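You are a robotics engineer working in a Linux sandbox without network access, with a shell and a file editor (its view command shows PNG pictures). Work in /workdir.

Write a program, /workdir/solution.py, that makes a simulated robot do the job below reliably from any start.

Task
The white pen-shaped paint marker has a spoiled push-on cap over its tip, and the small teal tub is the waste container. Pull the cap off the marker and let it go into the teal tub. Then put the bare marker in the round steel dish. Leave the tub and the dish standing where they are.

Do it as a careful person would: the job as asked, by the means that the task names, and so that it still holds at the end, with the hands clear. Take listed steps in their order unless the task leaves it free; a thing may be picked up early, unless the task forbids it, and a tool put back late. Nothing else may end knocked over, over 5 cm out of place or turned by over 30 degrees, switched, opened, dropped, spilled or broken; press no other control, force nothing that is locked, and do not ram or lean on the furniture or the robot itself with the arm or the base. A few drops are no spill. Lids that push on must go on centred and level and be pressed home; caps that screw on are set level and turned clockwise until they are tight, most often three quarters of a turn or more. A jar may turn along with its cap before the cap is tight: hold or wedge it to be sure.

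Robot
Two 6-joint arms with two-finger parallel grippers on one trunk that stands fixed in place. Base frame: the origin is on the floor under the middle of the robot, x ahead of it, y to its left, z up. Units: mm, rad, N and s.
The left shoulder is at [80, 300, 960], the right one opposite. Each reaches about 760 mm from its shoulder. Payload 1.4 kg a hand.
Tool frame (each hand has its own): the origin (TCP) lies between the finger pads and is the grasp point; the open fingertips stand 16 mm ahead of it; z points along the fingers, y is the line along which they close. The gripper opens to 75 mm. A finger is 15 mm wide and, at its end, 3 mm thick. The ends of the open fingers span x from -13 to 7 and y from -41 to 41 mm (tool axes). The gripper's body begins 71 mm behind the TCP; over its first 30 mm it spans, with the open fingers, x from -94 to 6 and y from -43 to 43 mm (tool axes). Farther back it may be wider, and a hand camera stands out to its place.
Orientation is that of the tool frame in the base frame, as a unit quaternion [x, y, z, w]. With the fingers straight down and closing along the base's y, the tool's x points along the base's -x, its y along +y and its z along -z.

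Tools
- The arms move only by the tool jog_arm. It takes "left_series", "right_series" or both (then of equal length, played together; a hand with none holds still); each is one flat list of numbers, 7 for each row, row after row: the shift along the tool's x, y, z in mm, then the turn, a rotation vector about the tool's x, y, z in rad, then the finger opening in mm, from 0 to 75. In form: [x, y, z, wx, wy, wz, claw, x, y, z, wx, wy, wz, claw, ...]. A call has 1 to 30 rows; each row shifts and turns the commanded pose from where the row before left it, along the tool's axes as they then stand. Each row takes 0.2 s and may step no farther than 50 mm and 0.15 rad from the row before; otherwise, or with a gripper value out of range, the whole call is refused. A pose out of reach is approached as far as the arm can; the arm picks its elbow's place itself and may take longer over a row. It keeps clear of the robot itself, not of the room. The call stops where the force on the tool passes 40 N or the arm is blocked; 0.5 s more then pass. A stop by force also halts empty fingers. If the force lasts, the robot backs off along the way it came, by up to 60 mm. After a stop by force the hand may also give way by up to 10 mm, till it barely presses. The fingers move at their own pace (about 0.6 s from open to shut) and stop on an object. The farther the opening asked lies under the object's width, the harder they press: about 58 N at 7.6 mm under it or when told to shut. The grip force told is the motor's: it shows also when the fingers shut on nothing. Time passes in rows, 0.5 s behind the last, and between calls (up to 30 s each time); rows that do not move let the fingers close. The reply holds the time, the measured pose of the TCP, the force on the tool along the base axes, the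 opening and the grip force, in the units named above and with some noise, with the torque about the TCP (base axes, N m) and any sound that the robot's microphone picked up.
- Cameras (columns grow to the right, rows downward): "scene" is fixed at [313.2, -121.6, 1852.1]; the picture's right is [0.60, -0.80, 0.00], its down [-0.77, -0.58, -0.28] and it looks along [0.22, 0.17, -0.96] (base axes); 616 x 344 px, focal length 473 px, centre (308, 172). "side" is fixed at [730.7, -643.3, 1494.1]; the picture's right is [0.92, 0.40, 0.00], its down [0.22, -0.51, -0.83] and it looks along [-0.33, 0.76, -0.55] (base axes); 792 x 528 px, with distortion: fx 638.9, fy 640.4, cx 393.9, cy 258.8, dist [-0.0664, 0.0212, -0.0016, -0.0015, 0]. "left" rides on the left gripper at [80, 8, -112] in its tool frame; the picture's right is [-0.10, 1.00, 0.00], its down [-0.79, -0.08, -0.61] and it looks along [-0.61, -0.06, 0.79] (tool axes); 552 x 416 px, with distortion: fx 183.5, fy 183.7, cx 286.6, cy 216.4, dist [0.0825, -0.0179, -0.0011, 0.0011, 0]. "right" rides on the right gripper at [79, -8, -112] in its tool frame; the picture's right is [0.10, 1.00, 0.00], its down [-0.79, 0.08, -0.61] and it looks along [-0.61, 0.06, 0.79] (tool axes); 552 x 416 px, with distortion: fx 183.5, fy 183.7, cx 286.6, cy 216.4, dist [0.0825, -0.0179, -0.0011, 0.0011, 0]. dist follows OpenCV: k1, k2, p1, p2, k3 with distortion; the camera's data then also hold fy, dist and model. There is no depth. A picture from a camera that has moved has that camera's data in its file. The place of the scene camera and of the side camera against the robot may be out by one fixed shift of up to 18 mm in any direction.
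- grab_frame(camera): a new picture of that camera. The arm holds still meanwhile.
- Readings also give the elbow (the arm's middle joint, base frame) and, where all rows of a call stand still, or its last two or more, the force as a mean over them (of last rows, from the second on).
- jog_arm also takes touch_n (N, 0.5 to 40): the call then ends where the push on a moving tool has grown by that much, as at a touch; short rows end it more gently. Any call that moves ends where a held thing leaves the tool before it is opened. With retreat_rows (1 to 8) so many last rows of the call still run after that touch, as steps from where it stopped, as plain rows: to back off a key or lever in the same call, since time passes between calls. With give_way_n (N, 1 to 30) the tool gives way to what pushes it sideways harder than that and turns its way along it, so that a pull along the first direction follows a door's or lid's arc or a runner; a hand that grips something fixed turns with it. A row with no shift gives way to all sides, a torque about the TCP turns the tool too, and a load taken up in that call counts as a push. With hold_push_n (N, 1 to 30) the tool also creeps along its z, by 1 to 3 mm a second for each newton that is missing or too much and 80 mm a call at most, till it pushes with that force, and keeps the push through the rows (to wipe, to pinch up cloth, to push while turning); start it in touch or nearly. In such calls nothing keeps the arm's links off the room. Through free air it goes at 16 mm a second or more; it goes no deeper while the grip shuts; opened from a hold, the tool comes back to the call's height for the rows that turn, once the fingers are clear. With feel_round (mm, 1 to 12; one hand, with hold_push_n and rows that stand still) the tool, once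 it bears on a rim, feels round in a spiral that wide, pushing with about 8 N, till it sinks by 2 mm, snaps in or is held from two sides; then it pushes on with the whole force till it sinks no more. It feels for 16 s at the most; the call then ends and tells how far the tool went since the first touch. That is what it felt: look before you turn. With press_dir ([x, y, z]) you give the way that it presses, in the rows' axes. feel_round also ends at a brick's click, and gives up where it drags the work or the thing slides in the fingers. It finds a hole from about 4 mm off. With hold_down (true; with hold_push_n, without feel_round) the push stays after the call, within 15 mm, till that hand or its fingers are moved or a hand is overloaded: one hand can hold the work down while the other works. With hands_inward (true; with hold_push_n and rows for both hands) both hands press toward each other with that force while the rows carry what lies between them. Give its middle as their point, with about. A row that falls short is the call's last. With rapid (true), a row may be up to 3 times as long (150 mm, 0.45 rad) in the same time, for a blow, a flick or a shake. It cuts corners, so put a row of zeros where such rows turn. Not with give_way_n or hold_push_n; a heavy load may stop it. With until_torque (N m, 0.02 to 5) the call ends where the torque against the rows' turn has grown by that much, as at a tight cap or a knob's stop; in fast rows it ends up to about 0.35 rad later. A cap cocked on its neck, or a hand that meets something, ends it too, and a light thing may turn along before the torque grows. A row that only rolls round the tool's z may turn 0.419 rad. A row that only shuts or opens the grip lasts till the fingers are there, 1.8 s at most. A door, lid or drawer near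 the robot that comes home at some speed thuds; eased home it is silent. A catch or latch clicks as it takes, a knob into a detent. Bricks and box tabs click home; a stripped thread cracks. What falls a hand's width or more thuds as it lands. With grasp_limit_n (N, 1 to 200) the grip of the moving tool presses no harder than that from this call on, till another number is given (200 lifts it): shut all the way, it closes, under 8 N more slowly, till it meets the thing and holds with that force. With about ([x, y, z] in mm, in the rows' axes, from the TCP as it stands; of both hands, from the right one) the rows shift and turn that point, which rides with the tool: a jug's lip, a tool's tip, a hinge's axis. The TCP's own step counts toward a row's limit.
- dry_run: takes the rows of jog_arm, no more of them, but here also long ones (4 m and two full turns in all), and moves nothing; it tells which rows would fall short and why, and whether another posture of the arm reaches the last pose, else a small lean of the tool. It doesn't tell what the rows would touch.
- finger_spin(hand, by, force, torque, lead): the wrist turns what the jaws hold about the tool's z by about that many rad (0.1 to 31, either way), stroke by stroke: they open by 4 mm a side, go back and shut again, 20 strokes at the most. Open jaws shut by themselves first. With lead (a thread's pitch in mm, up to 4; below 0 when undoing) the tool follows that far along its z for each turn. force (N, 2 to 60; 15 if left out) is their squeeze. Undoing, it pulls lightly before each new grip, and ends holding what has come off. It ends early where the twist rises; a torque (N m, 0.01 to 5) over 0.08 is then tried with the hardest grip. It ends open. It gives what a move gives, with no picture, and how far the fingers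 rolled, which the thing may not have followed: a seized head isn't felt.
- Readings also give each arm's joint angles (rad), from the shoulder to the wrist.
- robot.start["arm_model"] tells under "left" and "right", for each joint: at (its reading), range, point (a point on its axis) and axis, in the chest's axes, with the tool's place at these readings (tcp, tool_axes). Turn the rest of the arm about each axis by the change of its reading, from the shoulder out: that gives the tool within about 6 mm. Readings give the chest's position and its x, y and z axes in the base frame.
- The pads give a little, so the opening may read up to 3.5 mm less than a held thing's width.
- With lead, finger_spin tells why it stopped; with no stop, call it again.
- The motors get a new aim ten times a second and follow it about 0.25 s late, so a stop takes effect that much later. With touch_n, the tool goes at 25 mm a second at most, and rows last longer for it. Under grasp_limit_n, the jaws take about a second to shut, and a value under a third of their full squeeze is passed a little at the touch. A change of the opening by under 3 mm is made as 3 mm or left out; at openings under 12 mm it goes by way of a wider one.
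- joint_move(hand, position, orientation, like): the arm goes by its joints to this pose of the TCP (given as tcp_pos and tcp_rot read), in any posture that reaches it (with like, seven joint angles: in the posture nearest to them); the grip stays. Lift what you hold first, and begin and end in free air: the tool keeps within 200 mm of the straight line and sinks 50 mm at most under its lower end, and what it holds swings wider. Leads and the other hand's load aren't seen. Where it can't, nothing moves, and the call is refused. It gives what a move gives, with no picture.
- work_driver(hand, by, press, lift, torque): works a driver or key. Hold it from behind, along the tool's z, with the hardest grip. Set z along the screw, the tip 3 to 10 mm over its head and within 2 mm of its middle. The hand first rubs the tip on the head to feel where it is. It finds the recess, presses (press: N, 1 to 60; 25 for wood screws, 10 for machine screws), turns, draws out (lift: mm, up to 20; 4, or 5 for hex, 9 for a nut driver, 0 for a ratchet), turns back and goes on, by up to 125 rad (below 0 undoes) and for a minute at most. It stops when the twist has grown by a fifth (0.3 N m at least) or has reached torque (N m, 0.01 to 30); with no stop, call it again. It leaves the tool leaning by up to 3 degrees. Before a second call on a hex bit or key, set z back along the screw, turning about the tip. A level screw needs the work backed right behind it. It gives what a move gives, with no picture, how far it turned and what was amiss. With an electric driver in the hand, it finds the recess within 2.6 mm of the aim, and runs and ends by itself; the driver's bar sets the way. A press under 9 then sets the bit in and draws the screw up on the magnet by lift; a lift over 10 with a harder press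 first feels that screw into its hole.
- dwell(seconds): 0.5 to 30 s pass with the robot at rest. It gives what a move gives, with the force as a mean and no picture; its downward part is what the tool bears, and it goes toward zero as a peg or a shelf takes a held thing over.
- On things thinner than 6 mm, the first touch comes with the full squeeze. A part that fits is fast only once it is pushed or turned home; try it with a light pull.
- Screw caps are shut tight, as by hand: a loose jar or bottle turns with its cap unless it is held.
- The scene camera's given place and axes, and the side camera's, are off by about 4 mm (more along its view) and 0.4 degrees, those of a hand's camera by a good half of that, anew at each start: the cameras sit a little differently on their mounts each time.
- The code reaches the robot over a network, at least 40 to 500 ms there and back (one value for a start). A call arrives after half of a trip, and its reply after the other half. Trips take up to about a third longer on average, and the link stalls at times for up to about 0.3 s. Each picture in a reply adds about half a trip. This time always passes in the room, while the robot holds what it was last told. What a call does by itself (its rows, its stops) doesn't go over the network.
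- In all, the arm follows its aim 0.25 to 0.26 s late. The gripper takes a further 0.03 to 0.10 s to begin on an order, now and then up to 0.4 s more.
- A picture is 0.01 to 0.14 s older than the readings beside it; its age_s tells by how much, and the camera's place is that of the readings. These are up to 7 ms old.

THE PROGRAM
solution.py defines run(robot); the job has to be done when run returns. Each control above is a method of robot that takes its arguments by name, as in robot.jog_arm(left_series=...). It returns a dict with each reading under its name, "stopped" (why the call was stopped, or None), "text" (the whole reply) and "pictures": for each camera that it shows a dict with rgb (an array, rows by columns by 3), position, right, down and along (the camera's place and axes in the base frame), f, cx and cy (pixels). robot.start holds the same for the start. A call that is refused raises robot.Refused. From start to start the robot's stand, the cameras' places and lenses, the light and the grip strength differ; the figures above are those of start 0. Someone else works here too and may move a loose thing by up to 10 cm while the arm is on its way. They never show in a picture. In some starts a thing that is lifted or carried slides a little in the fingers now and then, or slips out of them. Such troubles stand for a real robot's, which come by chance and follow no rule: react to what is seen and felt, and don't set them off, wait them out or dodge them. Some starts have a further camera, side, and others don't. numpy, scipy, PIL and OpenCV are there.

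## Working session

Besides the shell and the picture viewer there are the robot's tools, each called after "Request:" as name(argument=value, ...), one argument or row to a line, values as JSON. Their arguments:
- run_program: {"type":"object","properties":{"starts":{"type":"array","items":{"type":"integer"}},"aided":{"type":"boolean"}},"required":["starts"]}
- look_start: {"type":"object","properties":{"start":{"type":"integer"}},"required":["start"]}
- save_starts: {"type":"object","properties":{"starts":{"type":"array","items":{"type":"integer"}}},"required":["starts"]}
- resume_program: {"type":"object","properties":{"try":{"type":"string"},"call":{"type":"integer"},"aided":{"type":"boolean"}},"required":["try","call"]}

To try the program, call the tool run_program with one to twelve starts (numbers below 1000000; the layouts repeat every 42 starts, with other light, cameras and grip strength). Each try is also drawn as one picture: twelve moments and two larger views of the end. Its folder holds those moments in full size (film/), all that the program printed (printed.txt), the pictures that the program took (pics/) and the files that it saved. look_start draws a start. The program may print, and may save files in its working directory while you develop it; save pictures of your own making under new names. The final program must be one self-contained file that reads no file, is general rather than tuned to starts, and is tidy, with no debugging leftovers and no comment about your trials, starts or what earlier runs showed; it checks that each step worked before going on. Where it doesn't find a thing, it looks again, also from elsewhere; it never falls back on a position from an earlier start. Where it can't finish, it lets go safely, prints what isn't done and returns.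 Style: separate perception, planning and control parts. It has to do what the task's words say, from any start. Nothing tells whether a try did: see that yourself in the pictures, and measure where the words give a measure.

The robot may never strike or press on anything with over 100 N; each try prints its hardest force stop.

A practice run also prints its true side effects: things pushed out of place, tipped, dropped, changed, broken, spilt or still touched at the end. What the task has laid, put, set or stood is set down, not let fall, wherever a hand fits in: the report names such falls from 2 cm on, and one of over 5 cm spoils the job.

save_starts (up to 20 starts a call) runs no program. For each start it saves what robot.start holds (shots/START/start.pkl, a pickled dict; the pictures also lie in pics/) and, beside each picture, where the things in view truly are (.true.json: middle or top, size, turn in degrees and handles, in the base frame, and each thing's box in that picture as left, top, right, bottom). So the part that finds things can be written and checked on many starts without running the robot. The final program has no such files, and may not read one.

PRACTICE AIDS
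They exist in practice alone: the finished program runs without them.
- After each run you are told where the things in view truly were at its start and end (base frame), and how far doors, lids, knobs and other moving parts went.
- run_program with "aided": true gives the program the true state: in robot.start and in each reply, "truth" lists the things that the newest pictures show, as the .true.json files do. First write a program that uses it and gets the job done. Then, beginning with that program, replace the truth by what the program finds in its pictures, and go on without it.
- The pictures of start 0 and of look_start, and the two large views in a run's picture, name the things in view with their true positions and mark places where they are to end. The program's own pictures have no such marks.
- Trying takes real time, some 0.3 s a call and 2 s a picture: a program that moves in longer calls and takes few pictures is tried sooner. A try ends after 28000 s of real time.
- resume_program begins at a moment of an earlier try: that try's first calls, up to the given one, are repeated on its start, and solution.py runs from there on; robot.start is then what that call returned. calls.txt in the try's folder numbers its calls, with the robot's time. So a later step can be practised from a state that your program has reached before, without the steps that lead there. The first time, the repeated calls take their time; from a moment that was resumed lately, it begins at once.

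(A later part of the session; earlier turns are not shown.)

View /workdir/dev/m1.png

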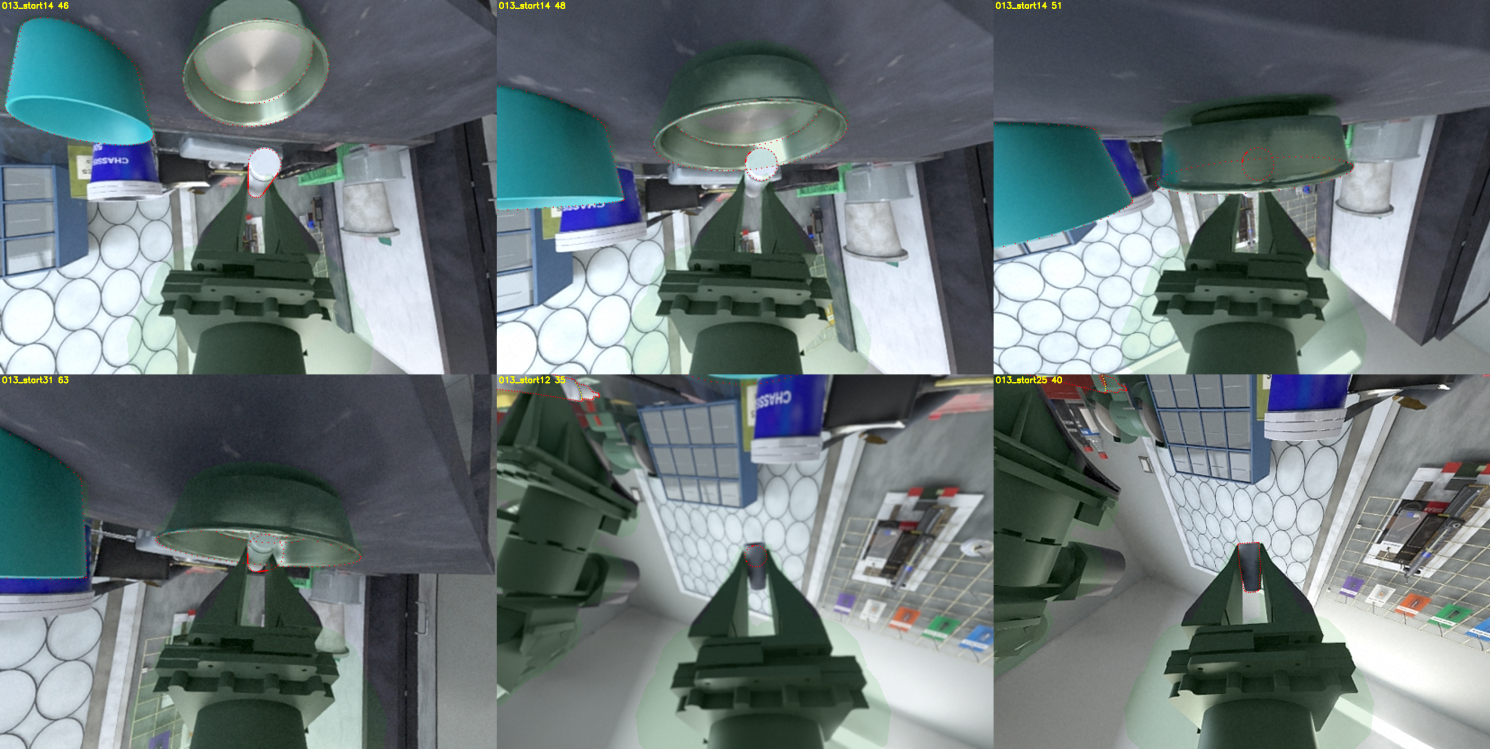

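```bash
cd /workdir && ls && cat mk.sh && wc -l src/*.py dev/*.py && cat src/a_head.py src/b_model.py
```

```text
dev
mk.sh
old
pics
runs
shots
solution.py
src
start0
#!/bin/sh
cd /workdir; if [ "$1" = final ]; then cat src/*.py > solution.py; else cat src/*.py dev/logger.py > solution.py; fi; python -m py_compile solution.py && rm -rf __pycache__
  162 src/a_head.py
   70 src/b_model.py
  449 src/c_see.py
  282 src/d_plan.py
  106 src/e_move.py
  219 src/f_job.py
    9 dev/calls.py
   17 dev/data.py
   63 dev/exp1.py
   95 dev/exp2.py
   94 dev/exp3.py
   17 dev/ident.py
   15 dev/inhand.py
   40 dev/kin.py
   27 dev/lib.py
   68 dev/logger.py
   15 dev/mont.py
   16 dev/over.py
    5 dev/pics.py
   24 dev/plans.py
   22 dev/replay.py
   11 dev/summ.py
   15 dev/t1.py
   29 dev/t2.py
   23 dev/t3.py
   13 dev/t4.py
    4 dev/t5.py
   49 dev/tune.py
   16 dev/z.py
 1975 total
"""Pull the cap off the paint marker, let it go into the teal tub, and lay the marker in the dish.

Perception fits the outlines of the known shapes to the pictures.  Planning picks hand poses that
the arms reach and that keep clear of the things.  Control moves the arms and corrects their
readings by what the hand cameras see.  The job at the end looks, picks the next step and checks it.
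Lengths are in mm and angles in rad; poses are 4x4 matrices.
"""
import itertools
from dataclasses import dataclass

import cv2
import numpy as np
from numpy.linalg import inv, norm
from scipy.spatial.transform import Rotation

BENCH_Z = 900.0                             # bench height, refined by the pictures
WORK_AREA = (380, 880), (-620, 620)         # x and y ranges that the hands can serve
X, Y, UP = np.eye(3)
DEG = np.pi / 180
SIDES = ("left", "right")


# ======================================================================================
# Geometry
# ======================================================================================

def unit(v):
    return v / (norm(v, axis=-1, keepdims=True) + 1e-12)


def turn(vector):
    """Rotation matrix of a rotation vector, or of each of several."""
    return Rotation.from_rotvec(np.array(vector, float)).as_matrix()


def pose(rotation=np.eye(3), position=np.zeros(3)):
    result = np.zeros(np.broadcast_shapes(np.shape(rotation)[:-2], np.shape(position)[:-1]) + (4, 4))
    result[..., :3, :3], result[..., :3, 3], result[..., 3, 3] = rotation, position, 1
    return result


def carry(frame, points):
    moved = points @ np.swapaxes(frame[..., :3, :3], -1, -2)
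    return moved + (frame[..., :3, 3] if np.ndim(points) == 1 else frame[..., None, :3, 3])


def shifted(frame, shift):
    return pose(frame[..., :3, :3], frame[..., :3, 3] + shift)


def gap(start, end):
    """Shift and rotation vector (outer axes) that lead from one pose to another."""
    rotation = Rotation.from_matrix(end[..., :3, :3] @ np.swapaxes(start[..., :3, :3], -1, -2))
    return np.concatenate([end[..., :3, 3] - start[..., :3, 3], rotation.as_rotvec()], -1)


def stepped(frame, step):
    """The inverse of gap: the pose that this shift and rotation vector lead to."""
    return pose(turn(step[..., 3:]) @ frame[..., :3, :3], frame[..., :3, 3] + step[..., :3])


def heading(angle):
    return np.stack([np.cos(angle), np.sin(angle), np.zeros_like(angle)], -1)


def about(axis, angles):
    return turn(np.multiply.outer(angles, axis))


def axes_along(axis, toward=UP):
    """Columns: the direction square to `axis` that is nearest to `toward`, a third one, `axis`."""
    first = toward - axis * (toward @ axis)
    first = unit(first if norm(first) > 1e-6 else np.cross(axis, Y))
    return np.column_stack([first, np.cross(axis, first), axis])


def grid(*values):
    return np.stack(np.meshgrid(*values, indexing="ij"), -1).reshape(-1, len(values)).astype(float)


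def spread(limit, step):
    return step * np.arange(-int(limit / step), int(limit / step) + 1)


@dataclass(frozen=True)
class Shape:
    """A solid of revolution: (place along the axis, radius) corners, and where dark rings run."""
    name: str
    tone: str
    profile: tuple
    rings: tuple = ()
    floor_height: float = 0.0       # of a vessel

    @property
    def length(self):
        return self.profile[-1][0]

    @property
    def radius(self):
        return max(r for _, r in self.profile)

    def radius_at(self, along):
        places, radii = zip(*self.profile)
        return np.interp(along, places, radii, left=-1.0, right=-1.0)


CAPPED = Shape("capped marker", "white",
               ((0, 8.6), (85, 8.6), (86.5, 8.9), (106, 8.9), (126.5, 7.0), (128, 6.0)), (6.5, 85.0))
BARE = Shape("bare marker", "white",
             ((0, 8.6), (86, 8.6), (86.5, 5.8), (99, 5.8), (103, 2.0), (110, 1.7)), (6.5, 84.5))
CAP = Shape("cap", "white", ((0, 8.9), (19, 8.9), (39.5, 7.0), (41, 6.0)))
TUB = Shape("teal tub", "teal", ((0, 41.1), (70, 50.0)), floor_height=4.0)
DISH = Shape("steel dish", "white", ((0, 58.0), (14, 62.5), (41.3, 75.3)), floor_height=14.0)
SEAM = CAPPED.length - CAP.length


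@dataclass(frozen=True)
class Body:
    """A shape at a place: the middle of its first end, and its axis."""
    shape: Shape
    origin: np.ndarray
    axis: np.ndarray

    def at(self, along):
        return self.origin + np.multiply.outer(along, self.axis)

    @property
    def middle(self):
        return self.at(self.shape.length / 2)

    def moved(self, frame):
        return Body(self.shape, carry(frame, self.origin), frame[:3, :3] @ self.axis)

    def reversed(self):
        return Body(self.shape, self.at(self.shape.length), -self.axis)

    def frame(self, toward=UP):
        return pose(axes_along(self.axis, toward), self.origin)

    def spheres(self):
        """Spheres (x, y, z, radius) that stand for a pen part, or for a vessel's wall."""
        along = np.linspace(4, self.shape.length - 4, int(self.shape.length / 7))
        radii = self.shape.radius_at(along)
        if not self.shape.floor_height:
            return np.column_stack([self.at(along), radii])
        spokes = heading(np.linspace(0, 2 * np.pi, int(self.shape.radius))) @ axes_along(self.axis).T
        centres = (self.at(along)[:, None] + (radii[:, None, None] - 2) * spokes).reshape(-1, 3)
        return np.column_stack([centres, np.full(len(centres), 4)])

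    def cylindrical(self, points):
        """Each point's place along the axis and its distance from it."""
        along = (points - self.origin) @ self.axis
        return along, norm(points - self.at(along), axis=-1)


def resting(shape, middle, angle=0.0):
    """A vessel standing, or a pen part lying, on the bench."""
    if shape.floor_height:
        return Body(shape, np.array([middle[0], middle[1], BENCH_Z]), UP)
    centre = np.array([middle[0], middle[1], BENCH_Z + shape.radius])
    return Body(shape, centre - heading(angle) * shape.length / 2, heading(angle))



class Chain:
    """An arm's kinematics.  The methods also take whole arrays of postures or poses."""

    def __init__(self, start, side):
        model = start["arm_model"][side]
        chest = pose(np.array(start["chest axes"]).T, start["chest position"])
        self.joints = [i for i, (low, high) in enumerate(model["range"]) if high > low]
        self.home, self.limits, points, axes = (
            np.array(model[key], float)[self.joints] for key in ("at", "range", "point", "axis"))
        self.points, self.axes = carry(chest, points), unit(axes @ chest[:3, :3].T)
        self.tool = chest @ pose(Rotation.from_matrix(np.array(model["tool_axes"]).T).as_matrix(), model["tcp"])
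        upper, fore = unit(np.diff(self.points[1:4], axis=0))
        self.limits[2, 0] = self.home[2] - np.arccos(upper @ fore) + 0.1   # the elbow stays bent
        self.ready = self.home + [0, 0.15, -0.5, -0.5, 0, 0]                # reaching forward
        self.screws = np.zeros((6, 4, 4))
        self.screws[:, :3, :3] = np.cross(np.eye(3), self.axes[:, None])
        self.screws[:, :3, 3] = np.cross(self.points, self.axes)

    def forward(self, angles):
        """The tool's pose, and a point and the direction of each joint's axis."""
        change = (angles - self.home)[..., None, None]
        steps = np.eye(4) + np.sin(change) * self.screws + (1 - np.cos(change)) * (self.screws @ self.screws)
        frames = np.stack(list(itertools.accumulate(np.moveaxis(steps, -3, 0), np.matmul)), -3)
        points = (frames[..., :3, :3] @ self.points[..., None])[..., 0] + frames[..., :3, 3]
        return frames[..., -1, :, :] @ self.tool, points, (frames[..., :3, :3] @ self.axes[..., None])[..., 0]

    def solve(self, goal, seed, offsets=0.0, margin=0.0):
        """The posture near `seed` that comes nearest to the goal, and by how many mm it misses."""
        lever = 200.0
        angles = np.broadcast_to(seed, goal.shape[:-2] + (6,))
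        for _ in range(25):
            tool, points, axes = self.forward(angles + offsets)
            error = gap(tool, goal) * np.repeat([1, lever], 3)
            if np.abs(error).max() < 0.02:
                break
            rates = np.concatenate([np.cross(axes, tool[..., None, :3, 3] - points), lever * axes], -1)
            step = np.linalg.solve(rates @ np.swapaxes(rates, -1, -2) + 60 * np.eye(6), rates @ error[..., None])[..., 0]
            step /= np.maximum(1, np.abs(step).max(-1, keepdims=True) / 0.5)
            angles = np.clip(angles + step, self.limits[:, 0] + margin, self.limits[:, 1] - margin)
        return angles, norm(error, axis=-1)


PAD = np.array([0.0, 0.0, 8.0])     # tool axes: where a pen part picked off a top lies between the fingers
FINGER_SPHERES = 72


def hand_spheres(opening):
    """Spheres (x, y, z, radius; tool axes) that stand for the fingers, gripper, wrist and camera."""
    spheres = []
    for z in (13, 8, 2, -5, -13, -22, -32, -43, -56):
        depth = (16 - z) / 76
        radius = max(2.5, 1.5 + 10.5 * depth)
        for x in np.linspace(7 - radius, -3 - 67 * depth + radius, 4):
            spheres += [(x, way * (opening / 2 + radius), z, radius) for way in (-1, 1)]
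    spheres += [(x, y, z, 17) for x in (-80, -56, -32, -8) for y in (-31, -10, 10, 31) for z in (-73, -88)]
    spheres += [(-44, 0, z, 34) for z in (-110, -135, -165)]
    spheres += [(x, 0, -125, 10) for x in range(-5, 80, 12)] + [(90, y, -125, 20) for y in (-8, 8)]
    return np.array(spheres, float)


def arm_spheres(chain, angles, opening):
    """Spheres (base frame) for the hand, the wrist and the forearm; the fingers' come first."""
    tool, points, _ = chain.forward(angles)
    hand = hand_spheres(opening)
    forearm = np.moveaxis(np.linspace(points[..., 2, :], points[..., 3, :], 8), 0, -2)
    centres = np.concatenate([carry(tool, hand[:, :3]), points[..., 4:5, :], forearm], -2)
    radii = np.r_[hand[:, 3], 42, 60, np.full(7, 48)]
    return np.concatenate([centres, np.broadcast_to(radii[:, None], centres.shape[:-1] + (1,))], -1)
```

```bash
cd /workdir && cat src/c_see.py
```

```text
# ======================================================================================
# Perception
# ======================================================================================

class Belief:
    """Mean and covariance of all the unknowns: the errors in the places of arms, cameras and things."""

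    def __init__(self):
        self.mean, self.cov = np.zeros(0), np.zeros((0, 0))
        self.edge_bias = self.add(1)

    def add(self, count):
        self.mean, self.cov = np.pad(self.mean, (0, count)), np.pad(self.cov, (0, count))
        return np.arange(len(self.mean) - count, len(self.mean))

    def loosen(self, slot, doubt):
        self.cov[slot, slot] += np.square(doubt)

    def reset(self, slot, doubt):
        self.mean[slot] = self.cov[slot] = self.cov[:, slot] = 0
        self.loosen(slot, doubt)


def doubts(shift, degrees):
    return np.r_[np.broadcast_to(shift, 3), np.broadcast_to(degrees, 3) * DEG]


class Frame:
    """A frame that rides on a parent (or stands in the room); six unknowns shift and turn it."""

    def __init__(self, belief, parent=None, place=np.eye(4), doubt=0.0):
        self.belief, self.slot = belief, belief.add(6)
        self.parent, self.place = parent, place
        belief.reset(self.slot, doubt)

    def pose(self):
        error = self.belief.mean[self.slot]
        return (self.parent.pose() if self.parent else np.eye(4)) @ self.place @ pose(turn(error[3:]), error[:3])

    def own_twists(self):
        frame = self.pose()
        return np.block([[frame[:3, :3], np.cross(frame[:3, 3], frame[:3, :3].T).T], [np.zeros((3, 3)), frame[:3, :3]]])

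    def twists(self):
        """How each of the belief's unknowns moves this frame: shift at the origin, and turn."""
        result = self.parent.twists() if self.parent else np.zeros((6, len(self.belief.mean)))
        result[:, self.slot] = self.own_twists()
        return result


class ToolFrame(Frame):
    """Where a tool truly is: its reading, corrected by an unknown offset in each joint."""

    def __init__(self, belief, chain):
        super().__init__(belief, Frame(belief, doubt=doubts(2.5, 0)), doubt=2.2 * DEG)
        self.chain, self.angles = chain, chain.home

    def read(self, reading):
        angles = self.chain.solve(reading, self.angles, margin=-0.1)[0]
        self.belief.loosen(self.slot, np.sqrt(np.abs(angles - self.angles)) * 0.6 * DEG)
        self.angles = angles

    @property
    def offsets(self):
        return self.belief.mean[self.slot]

    def pose(self, angles=None):
        return self.parent.pose() @ self.chain.forward((self.angles if angles is None else angles) + self.offsets)[0]

    def posture_for(self, goal, seed=None, margin=0.05):
        """The joint readings that bring the tool truly to the goal, and by how many mm they miss it."""
        return self.chain.solve(inv(self.parent.pose()) @ goal, self.angles if seed is None else seed, self.offsets, margin)

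    def own_twists(self):
        _, points, axes = self.chain.forward(self.angles + self.offsets)
        return np.hstack([np.cross(points, axes), axes]).T


@dataclass(frozen=True)
class Guess:
    """A body in the axes of the frame that bears it; it may be off by `doubt`, turning about `pivot`."""
    parent: Frame
    body: Body
    doubt: np.ndarray
    pivot: np.ndarray
    sighted: bool = False   # it was read off the picture at hand, so only its surroundings need searching


class Thing(Frame):
    """A body on the bench or in a hand.  While its place is unknown, it has no parent."""

    def __init__(self, belief, shape):
        super().__init__(belief)
        self.shape, self.local = shape, None

    def put(self, guess):
        self.parent, self.place = guess.parent, pose(position=guess.pivot)
        self.shape, self.local = guess.body.shape, guess.body.moved(inv(self.place))
        self.belief.reset(self.slot, guess.doubt)

    def body(self, within=None):
        return self.local.moved(inv(within.pose()) @ self.pose() if within else self.pose())


def given_pose(picture):
    axes = np.array([picture["right"], picture["down"], picture["along"]], float).T
    return pose(Rotation.from_matrix(axes).as_matrix(), picture["position"])


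class View:
    """One picture, taken from `frame`; the `blockers` (spheres) hide what lies behind them."""

    def __init__(self, picture, frame, blockers):
        self.frame, self.camera = frame, frame.pose()
        self.focal = np.array([picture["f"], picture.get("fy", picture["f"])], float)
        self.centre = np.array([picture["cx"], picture["cy"]], float) - 0.5
        self.dist = np.asarray(picture.get("dist", np.zeros(5)), float)
        red, green, blue = np.moveaxis(np.asarray(picture["rgb"], np.float32), 2, 0)
        cool = np.minimum(green, blue)
        self.tones = {"white": cv2.GaussianBlur(np.minimum(cool, red), (0, 0), 0.6),
                      "teal": cv2.GaussianBlur(np.maximum(cool - red, 0), (0, 0), 0.6)}
        self.depth = np.full(red.shape, 1e4, np.float32)
        self.block(blockers)

    @property
    def eye(self):
        return self.camera[:3, 3]

    def block(self, spheres):
        spheres = spheres[(spheres[:, :3] - self.eye) @ self.camera[:3, 2] > spheres[:, 3] + 10]
        rays = spheres[:, :3] - self.eye
        across = unit(np.cross(rays, self.camera[:3, 1]))
        ring = heading(np.arange(12) * np.pi / 6)[:, :2]
        rims = ring @ np.stack([across, unit(np.cross(rays, across))], 1) * (spheres[:, 3, None, None] + 1)
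        corners = self.project(spheres[:, None, :3] + rims).round().astype(np.int32)
        depths = norm(rays, axis=1) - spheres[:, 3]
        layer = np.full_like(self.depth, np.inf)
        for i in np.argsort(-depths):
            cv2.fillConvexPoly(layer, corners[i], float(depths[i]))
        self.depth = np.minimum(self.depth, layer)

    def pixel_size(self, points):
        return norm(points - self.eye, axis=-1) / self.focal[0]

    def project(self, points):
        local = (points - self.eye) @ self.camera[:3, :3]
        depth = np.maximum(local[..., 2], 1e-3)
        x, y = np.clip(local[..., 0] / depth, -9, 9), np.clip(local[..., 1] / depth, -9, 9)
        r2 = np.minimum(x * x + y * y, 4.5)
        k1, k2, p1, p2, k3 = self.dist
        gain = 1 + r2 * (k1 + r2 * (k2 + r2 * k3))
        u = x * gain + 2 * p1 * x * y + p2 * (r2 + 2 * x * x)
        v = y * gain + 2 * p2 * x * y + p1 * (r2 + 2 * y * y)
        return np.stack([u, v], -1) * self.focal + self.centre

    def sample(self, image, points, how=cv2.INTER_LINEAR):
        """The image's values at 3D points; NaN outside of the picture."""
        pixels = self.project(points).astype(np.float32).reshape(-1, 2)
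        count = len(pixels)
        pixels = np.resize(pixels, (count // 256 + 1, 256, 2))
        values = cv2.remap(image, pixels, None, how, borderValue=np.nan)
        return values.ravel()[:count].reshape(points.shape[:-1])

    def shows(self, points):
        return self.sample(self.depth, points, cv2.INTER_NEAREST) > norm(points - self.eye, axis=-1)


def outline(body, eye, spacing):
    """Points of a body's edges as seen from `eye`, their outward normals, and which are dark rings."""
    shape = body.shape
    first, second, axis = axes_along(body.axis, unit(eye - body.origin)).T
    height, distance = body.cylindrical(eye)
    points, normals, is_ring = [], [], []

    def spokes(angles):
        return np.outer(np.cos(angles), first) + np.outer(np.sin(angles), second)

    def circle(along, radius):
        count = max(12, int(2 * np.pi * radius / spacing))
        out = spokes((np.arange(count) + 0.5) * 2 * np.pi / count)
        on = body.at(along) + radius * out
        normal = unit(np.cross(np.cross(axis, out), on - eye))
        return on, out, normal * np.sign(np.sum(normal * out, 1, keepdims=True) + 1e-9)

    def add(on, normal, ring=False):
        points.append(on), normals.append(normal), is_ring.append(np.full(len(on), ring))

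    if shape is DISH:   # its mirroring outside can't be told from the bench: only rim and floor count
        add(*circle(*shape.profile[-1])[::2])
        on, _, normal = circle(*shape.profile[1])
        at_rim = on + (eye - on) * (shape.length - shape.floor_height) / max(height - shape.floor_height, 1.0)
        seen = body.cylindrical(at_rim)[1] < shape.radius - 4
        add(on[seen], normal[seen])
        return np.vstack(points), np.vstack(normals), np.concatenate(is_ring)

    slopes = [-np.pi / 2]
    for (s0, r0), (s1, r1) in zip(shape.profile, shape.profile[1:]):
        slopes.append(np.arctan2(r0 - r1, s1 - s0))
        count = int(round((s1 - s0) / spacing))
        cosine = (r0 - np.tan(slopes[-1]) * (height - s0)) / max(distance, 1e-6)
        if count and abs(cosine) < 1:
            along = s0 + (np.arange(count) + 0.5) * (s1 - s0) / count
            for out in spokes(np.array([1, -1]) * np.arccos(cosine)):
                normal = np.cos(slopes[-1]) * out + np.sin(slopes[-1]) * axis
                add(body.at(along) + np.outer(shape.radius_at(along), out), np.tile(normal, (count, 1)))
    slopes.append(np.pi / 2)
    for corner, low, high in zip(shape.profile, slopes, slopes[1:]):
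        on, _, normal = circle(*corner)
        slope = np.arcsin(np.clip(normal @ axis, -1, 1))
        add(on[(slope >= low) & (slope < high)], normal[(slope >= low) & (slope < high)])
    for along in shape.rings:
        on, out, normal = circle(along, shape.radius_at(along))
        seen = np.sum(out * unit(eye - on), 1) > 0.45
        add(on[seen], normal[seen], True)
    points, normals, is_ring = np.vstack(points), np.vstack(normals), np.concatenate(is_ring)
    probes = points[:, None] + unit(eye - points)[:, None] * spread(shape.length, 6.0)[:, None]
    along, off = body.cylindrical(probes)
    free = is_ring | ~np.any(off < shape.radius_at(along) - 0.4, 1)
    return points[free], normals[free], is_ring[free]


def contrast(inside, outside):
    return (inside - outside) / (inside + outside + 30)


def sweep(view, body, shifts, turns, step):
    """How well the body's outline suits the picture after each shift and turn (some `step` mm apart)."""
    spacing = (body.shape.length + 4 * body.shape.radius) / 22
    points, normals, is_ring = outline(body, view.eye - np.mean(shifts, 0), spacing)
    rotations = np.swapaxes(turn(turns), -1, -2)
    points = (points[~is_ring] - body.middle) @ rotations + body.middle + shifts[:, None]
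    reach = normals[~is_ring] @ rotations * max(0.7 * step, 1.2 * view.pixel_size(points.mean((0, 1))))
    tone = view.tones[body.shape.tone]
    step_up = contrast(view.sample(tone, points - reach), view.sample(tone, points + reach))
    return np.where(view.shows(points) & np.isfinite(step_up), np.tanh(step_up / 0.25), 0.2).mean(1)


def find_edges(view, body, span):
    """Outline points with the offset along their normal to the picture's nearest clear edge."""
    size = view.pixel_size(body.middle)
    spacing = max(1.5 * size, (body.shape.length + 4 * body.shape.radius) / 70)
    points, normals, is_ring = outline(body, view.eye, spacing)
    size = view.pixel_size(points)
    ticks = spread(span + 2, 0.5)
    probes = points[:, None] + normals[:, None] * (size[:, None] * ticks)[..., None]
    values = view.sample(view.tones[body.shape.tone], probes)
    usable = np.isfinite(values).all(1) & view.shows(points) & view.shows(points + normals * 2 * size[:, None])
    points, normals, is_ring, size, values = (a[usable] for a in (points, normals, is_ring, size, values))
    inner, outer, rim = values[:, 2:-6], values[:, 6:-2], np.minimum(values[:, :-8], values[:, 8:])
    response = np.where(is_ring[:, None], rim - values[:, 4:-4], inner - outer)
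    ticks = ticks[4:-4]
    rows = np.arange(len(points))
    best = np.argmax(response * np.exp(-0.5 * (ticks / span) ** 2), 1)
    best = np.clip(best, 1, len(ticks) - 2)
    for _ in range(2):
        best = np.clip(best + np.argmax(response[rows[:, None], best[:, None] + [-1, 0, 1]], 1) - 1, 1, len(ticks) - 2)
    before, peak, after = (response[rows, best + k] for k in (-1, 0, 1))
    offset = ticks[best] + np.clip(0.25 * (before - after) / np.minimum(before - 2 * peak + after, -1e-6), -0.3, 0.3)
    strength = np.clip((peak / (inner + outer + 30)[rows, best] - 0.02) / 0.1, 0, 1)
    return points, normals, is_ring, size, offset, strength


@dataclass
class Match:
    support: float      # the share of the visible outline that met an edge
    visible: float      # the share of the outline that the picture can show
    surprise: float     # how far this lies from what was believed, in squared standard deviations
    mean: np.ndarray
    cov: np.ndarray
    kept: bool = False

    @property
    def merit(self):
        return self.support * min(1.0, 0.6 + self.visible) - self.surprise / 150

    @property
    def good(self):
        return self.support > 0.55 and self.visible > 0.3 and self.surprise < 35


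def refine(view, thing, start):
    """The belief that lays the thing's outline on the nearest edges, searched for from `start`."""
    belief = thing.belief
    prior, change = belief.mean, start - belief.mean
    for span in (5, 3, 2, 2):
        belief.mean = prior + change
        view.camera, body = view.frame.pose(), thing.body()
        points, normals, is_ring, size, offset, strength = find_edges(view, body, span)
        design = np.hstack([normals, np.cross(points, normals)]) / size[:, None] @ (thing.twists() - view.frame.twists())
        offset = offset + design @ change
        design[:, belief.edge_bias] = ~is_ring[:, None]
        for scale in np.maximum(span * 0.65 ** np.arange(5), 0.8):
            weight = strength * (1 + 2 * is_ring) / (1 + ((offset - design @ change) / scale) ** 2) ** 2
            weighted = design.T * weight
            cov = np.linalg.solve(np.eye(len(prior)) + belief.cov @ weighted @ design, belief.cov)
            change = cov @ weighted @ offset
    misfit = offset - design @ change
    visible = view.shows(outline(body, view.eye, body.shape.radius / 3)[0]).mean()
    belief.mean = prior
    view.camera = view.frame.pose()
    share = 1 + is_ring
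    return Match(np.sum((np.abs(misfit) < 1) * strength * share) / max(share.sum(), 15), visible,
                 change @ weighted @ misfit, prior + change, (cov + cov.T) / 2)


def match(view, thing, sighted=False):
    """The best fit of a thing's outline among the places that the belief allows."""
    belief, body = thing.belief, thing.body()
    belief.reset(belief.edge_bias, 0.3)
    view.camera = view.frame.pose()
    relative = thing.twists() - view.frame.twists()
    relative[:3] += np.cross(relative[3:].T, body.middle).T
    cov = belief.cov
    if sighted:
        cov = np.zeros_like(cov)
        cov[thing.slot, thing.slot] = np.minimum(belief.cov[thing.slot, thing.slot], doubts(7, 4) ** 2)
    values, vectors = np.linalg.eigh(cov)
    root = vectors * np.sqrt(np.maximum(values, 0))
    scatter = norm(relative[:3] @ root) + norm(relative[3:] @ root) * body.shape.length / 4
    draws = np.zeros((1, len(values)))
    pixels = scatter / view.pixel_size(body.middle)
    if pixels > 2:
        count = int(min(100 + 8 * pixels ** 2, 3000))
        draws = 1.2 * np.random.default_rng(0).standard_normal((count, len(values))) @ root.T
        motions = draws @ relative.T
        scores = sweep(view, body, motions[:, :3], motions[:, 3:], min(scatter / 5, 0.8 * body.shape.radius))
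        draws = np.vstack([0 * draws[0], draws[np.argsort(-scores)[:1 + count // 600]]])
    return max((refine(view, thing, belief.mean + draw) for draw in draws), key=lambda found: found.merit)


def adopt_best(view, thing, guesses, least=0.0):
    """Tries each guess (None for the present belief) and keeps the best fit, if it is good."""
    belief = thing.belief
    before = dict(vars(thing)), belief.mean, belief.cov
    trials = []
    for guess in guesses:
        belief.mean, belief.cov = before[1].copy(), before[2].copy()
        if guess:
            thing.put(guess)
        trials.append((match(view, thing, guess and guess.sighted), dict(vars(thing))))
        vars(thing).update(before[0])
    found, state = max(trials, key=lambda trial: trial[0].merit)
    found.kept = found.good and found.support > least
    state, belief.mean, belief.cov = (state, found.mean, found.cov) if found.kept else before
    vars(thing).update(state)
    view.camera = view.frame.pose()
    return found


def likely_places(view, shape, top):
    """Bodies at rest on the bench, where a plan view of the picture has a patch that stands out like one."""
    cell, vessel = 3.0, shape.floor_height > 0
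    xs, ys = np.arange(*WORK_AREA[0], cell), np.arange(*WORK_AREA[1], cell)
    points = grid(xs, ys, [top + (0.8 * shape.length if vessel else shape.radius)])
    plan = np.log(view.sample(view.tones[shape.tone], points) + 15)
    known = np.isfinite(plan) & view.shows(points)
    if not known.any():
        return []
    plan = np.where(known, plan, np.median(plan[known])).reshape(len(xs), len(ys))
    ticks = spread(max(shape.length / 2, shape.radius) + 18, cell)
    angles = np.arange(1 if vessel else 24) * 7.5 * DEG
    responses = []
    for angle in angles:
        along, across, _ = (grid(ticks, ticks, [0]) @ turn(UP * angle)).T
        beyond, beside = np.abs(along) - shape.length / 2, np.abs(across) - shape.radius
        outside = np.hypot(along, across) - shape.radius if vessel else np.maximum(beyond, beside)
        ring = (outside > 4) & (outside < 14)
        masks = [outside < -2] + [ring & (way * across > 0) for way in (-1, 1)]
        masks += [] if vessel else [ring & (beside < -2) & (way * along > 0) for way in (-1, 1)]
        inner, *around = (cv2.filter2D(plan, -1, (mask / mask.sum()).reshape(len(ticks), -1)) for mask in masks)
        responses.append(inner - np.max(around, 0))
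    response, best_angle = np.max(responses, 0), angles[np.argmax(responses, 0)]
    peaks = np.argwhere((response == cv2.dilate(response, np.ones((11, 11)))) & (response > (0.35 if vessel else 0.65)))
    peaks = peaks[np.argsort(-response[tuple(peaks.T)])[:4]]
    return [resting(shape, (xs[i], ys[j]), best_angle[i, j]) for i, j in peaks]


class World:
    """What is believed about the bench and the things, and how a picture changes that."""

    def __init__(self):
        self.belief = Belief()
        self.bench = Frame(self.belief, doubt=doubts([0, 0, 8], 0))
        self.tub, self.dish, self.marker, self.cap = (Thing(self.belief, shape) for shape in (TUB, DISH, CAPPED, CAP))
        self.vessels, self.loose = [self.tub, self.dish], [self.marker]

    @property
    def top(self):
        return BENCH_Z + self.bench.pose()[2, 3]

    def observe(self, view, close):
        """Checks each thing against the picture and returns those that it shows.

        Held things are only followed in `close` pictures, those of the hands' cameras.
        """
        seen = [vessel for vessel in self.vessels if self.follow(view, vessel)]
        for vessel in self.vessels:
            if vessel.parent:
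                view.block(vessel.body().spheres())
        for thing in self.loose:
            if isinstance(thing.parent, ToolFrame):
                seen += [thing] if close and self.follow_in_hand(view, thing) else []
            elif self.follow(view, thing):
                seen.append(thing)
        return seen

    def follow(self, view, thing):
        if thing.parent:
            found = adopt_best(view, thing, [None])
            if found.kept or found.visible < 0.5:
                return found.kept
        return self.seek(view, thing)

    def seek(self, view, thing):
        """Searches the whole work area for a thing that rests on the bench."""
        bodies = likely_places(view, thing.shape, self.top)
        if thing in self.loose:
            bodies += [body.reversed() for body in bodies]
        return bool(bodies) and adopt_best(view, thing, [self.sighted(body) for body in bodies], least=0.7).kept

    def sighted(self, body):
        turning = 0 if body.shape.floor_height else 30
        return Guess(self.bench, body, doubts([100, 100, 0], [0, 0, turning]), body.middle, sighted=True)

    def tell_ends(self, view, thing):
        """Decides from a close picture which way round a pen part lies."""
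        body = thing.body(self.bench)
        return adopt_best(view, thing, [self.sighted(body), self.sighted(body.reversed())]).kept

    def follow_in_hand(self, view, thing):
        """A held thing may have slid, or swung about the line between the finger pads."""
        self.belief.loosen(thing.slot, doubts([1.5, 0, 1.5], [0, 2, 0]))
        found = adopt_best(view, thing, [None], least=0.8)
        if found.kept:
            return True
        body, pivot = thing.body(thing.parent), thing.place[:3, 3]
        swings = [pose(rotation, pivot - rotation @ pivot) for rotation in about(Y, spread(75, 15) * DEG)]
        return adopt_best(view, thing, [None] + [Guess(thing.parent, body.moved(swing), doubts([6, 1, 6], [1, 8, 1]), pivot)
                                                 for swing in swings]).kept

    def attach(self, thing, tool, body):
        """The fingers have shut on `body` (base frame) and so centred it between them."""
        body = body.moved(inv(tool.pose()))
        grip = body.at(body.cylindrical(PAD)[0]) * [1, 0, 1]
        axis = unit(body.axis * [1, 0, 1])
        body = Body(body.shape, grip - axis * body.cylindrical(PAD)[0], axis)
        thing.put(Guess(tool, body, doubts([2.5, 0.7, 2.5], [1, 3, 1]), grip))
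```

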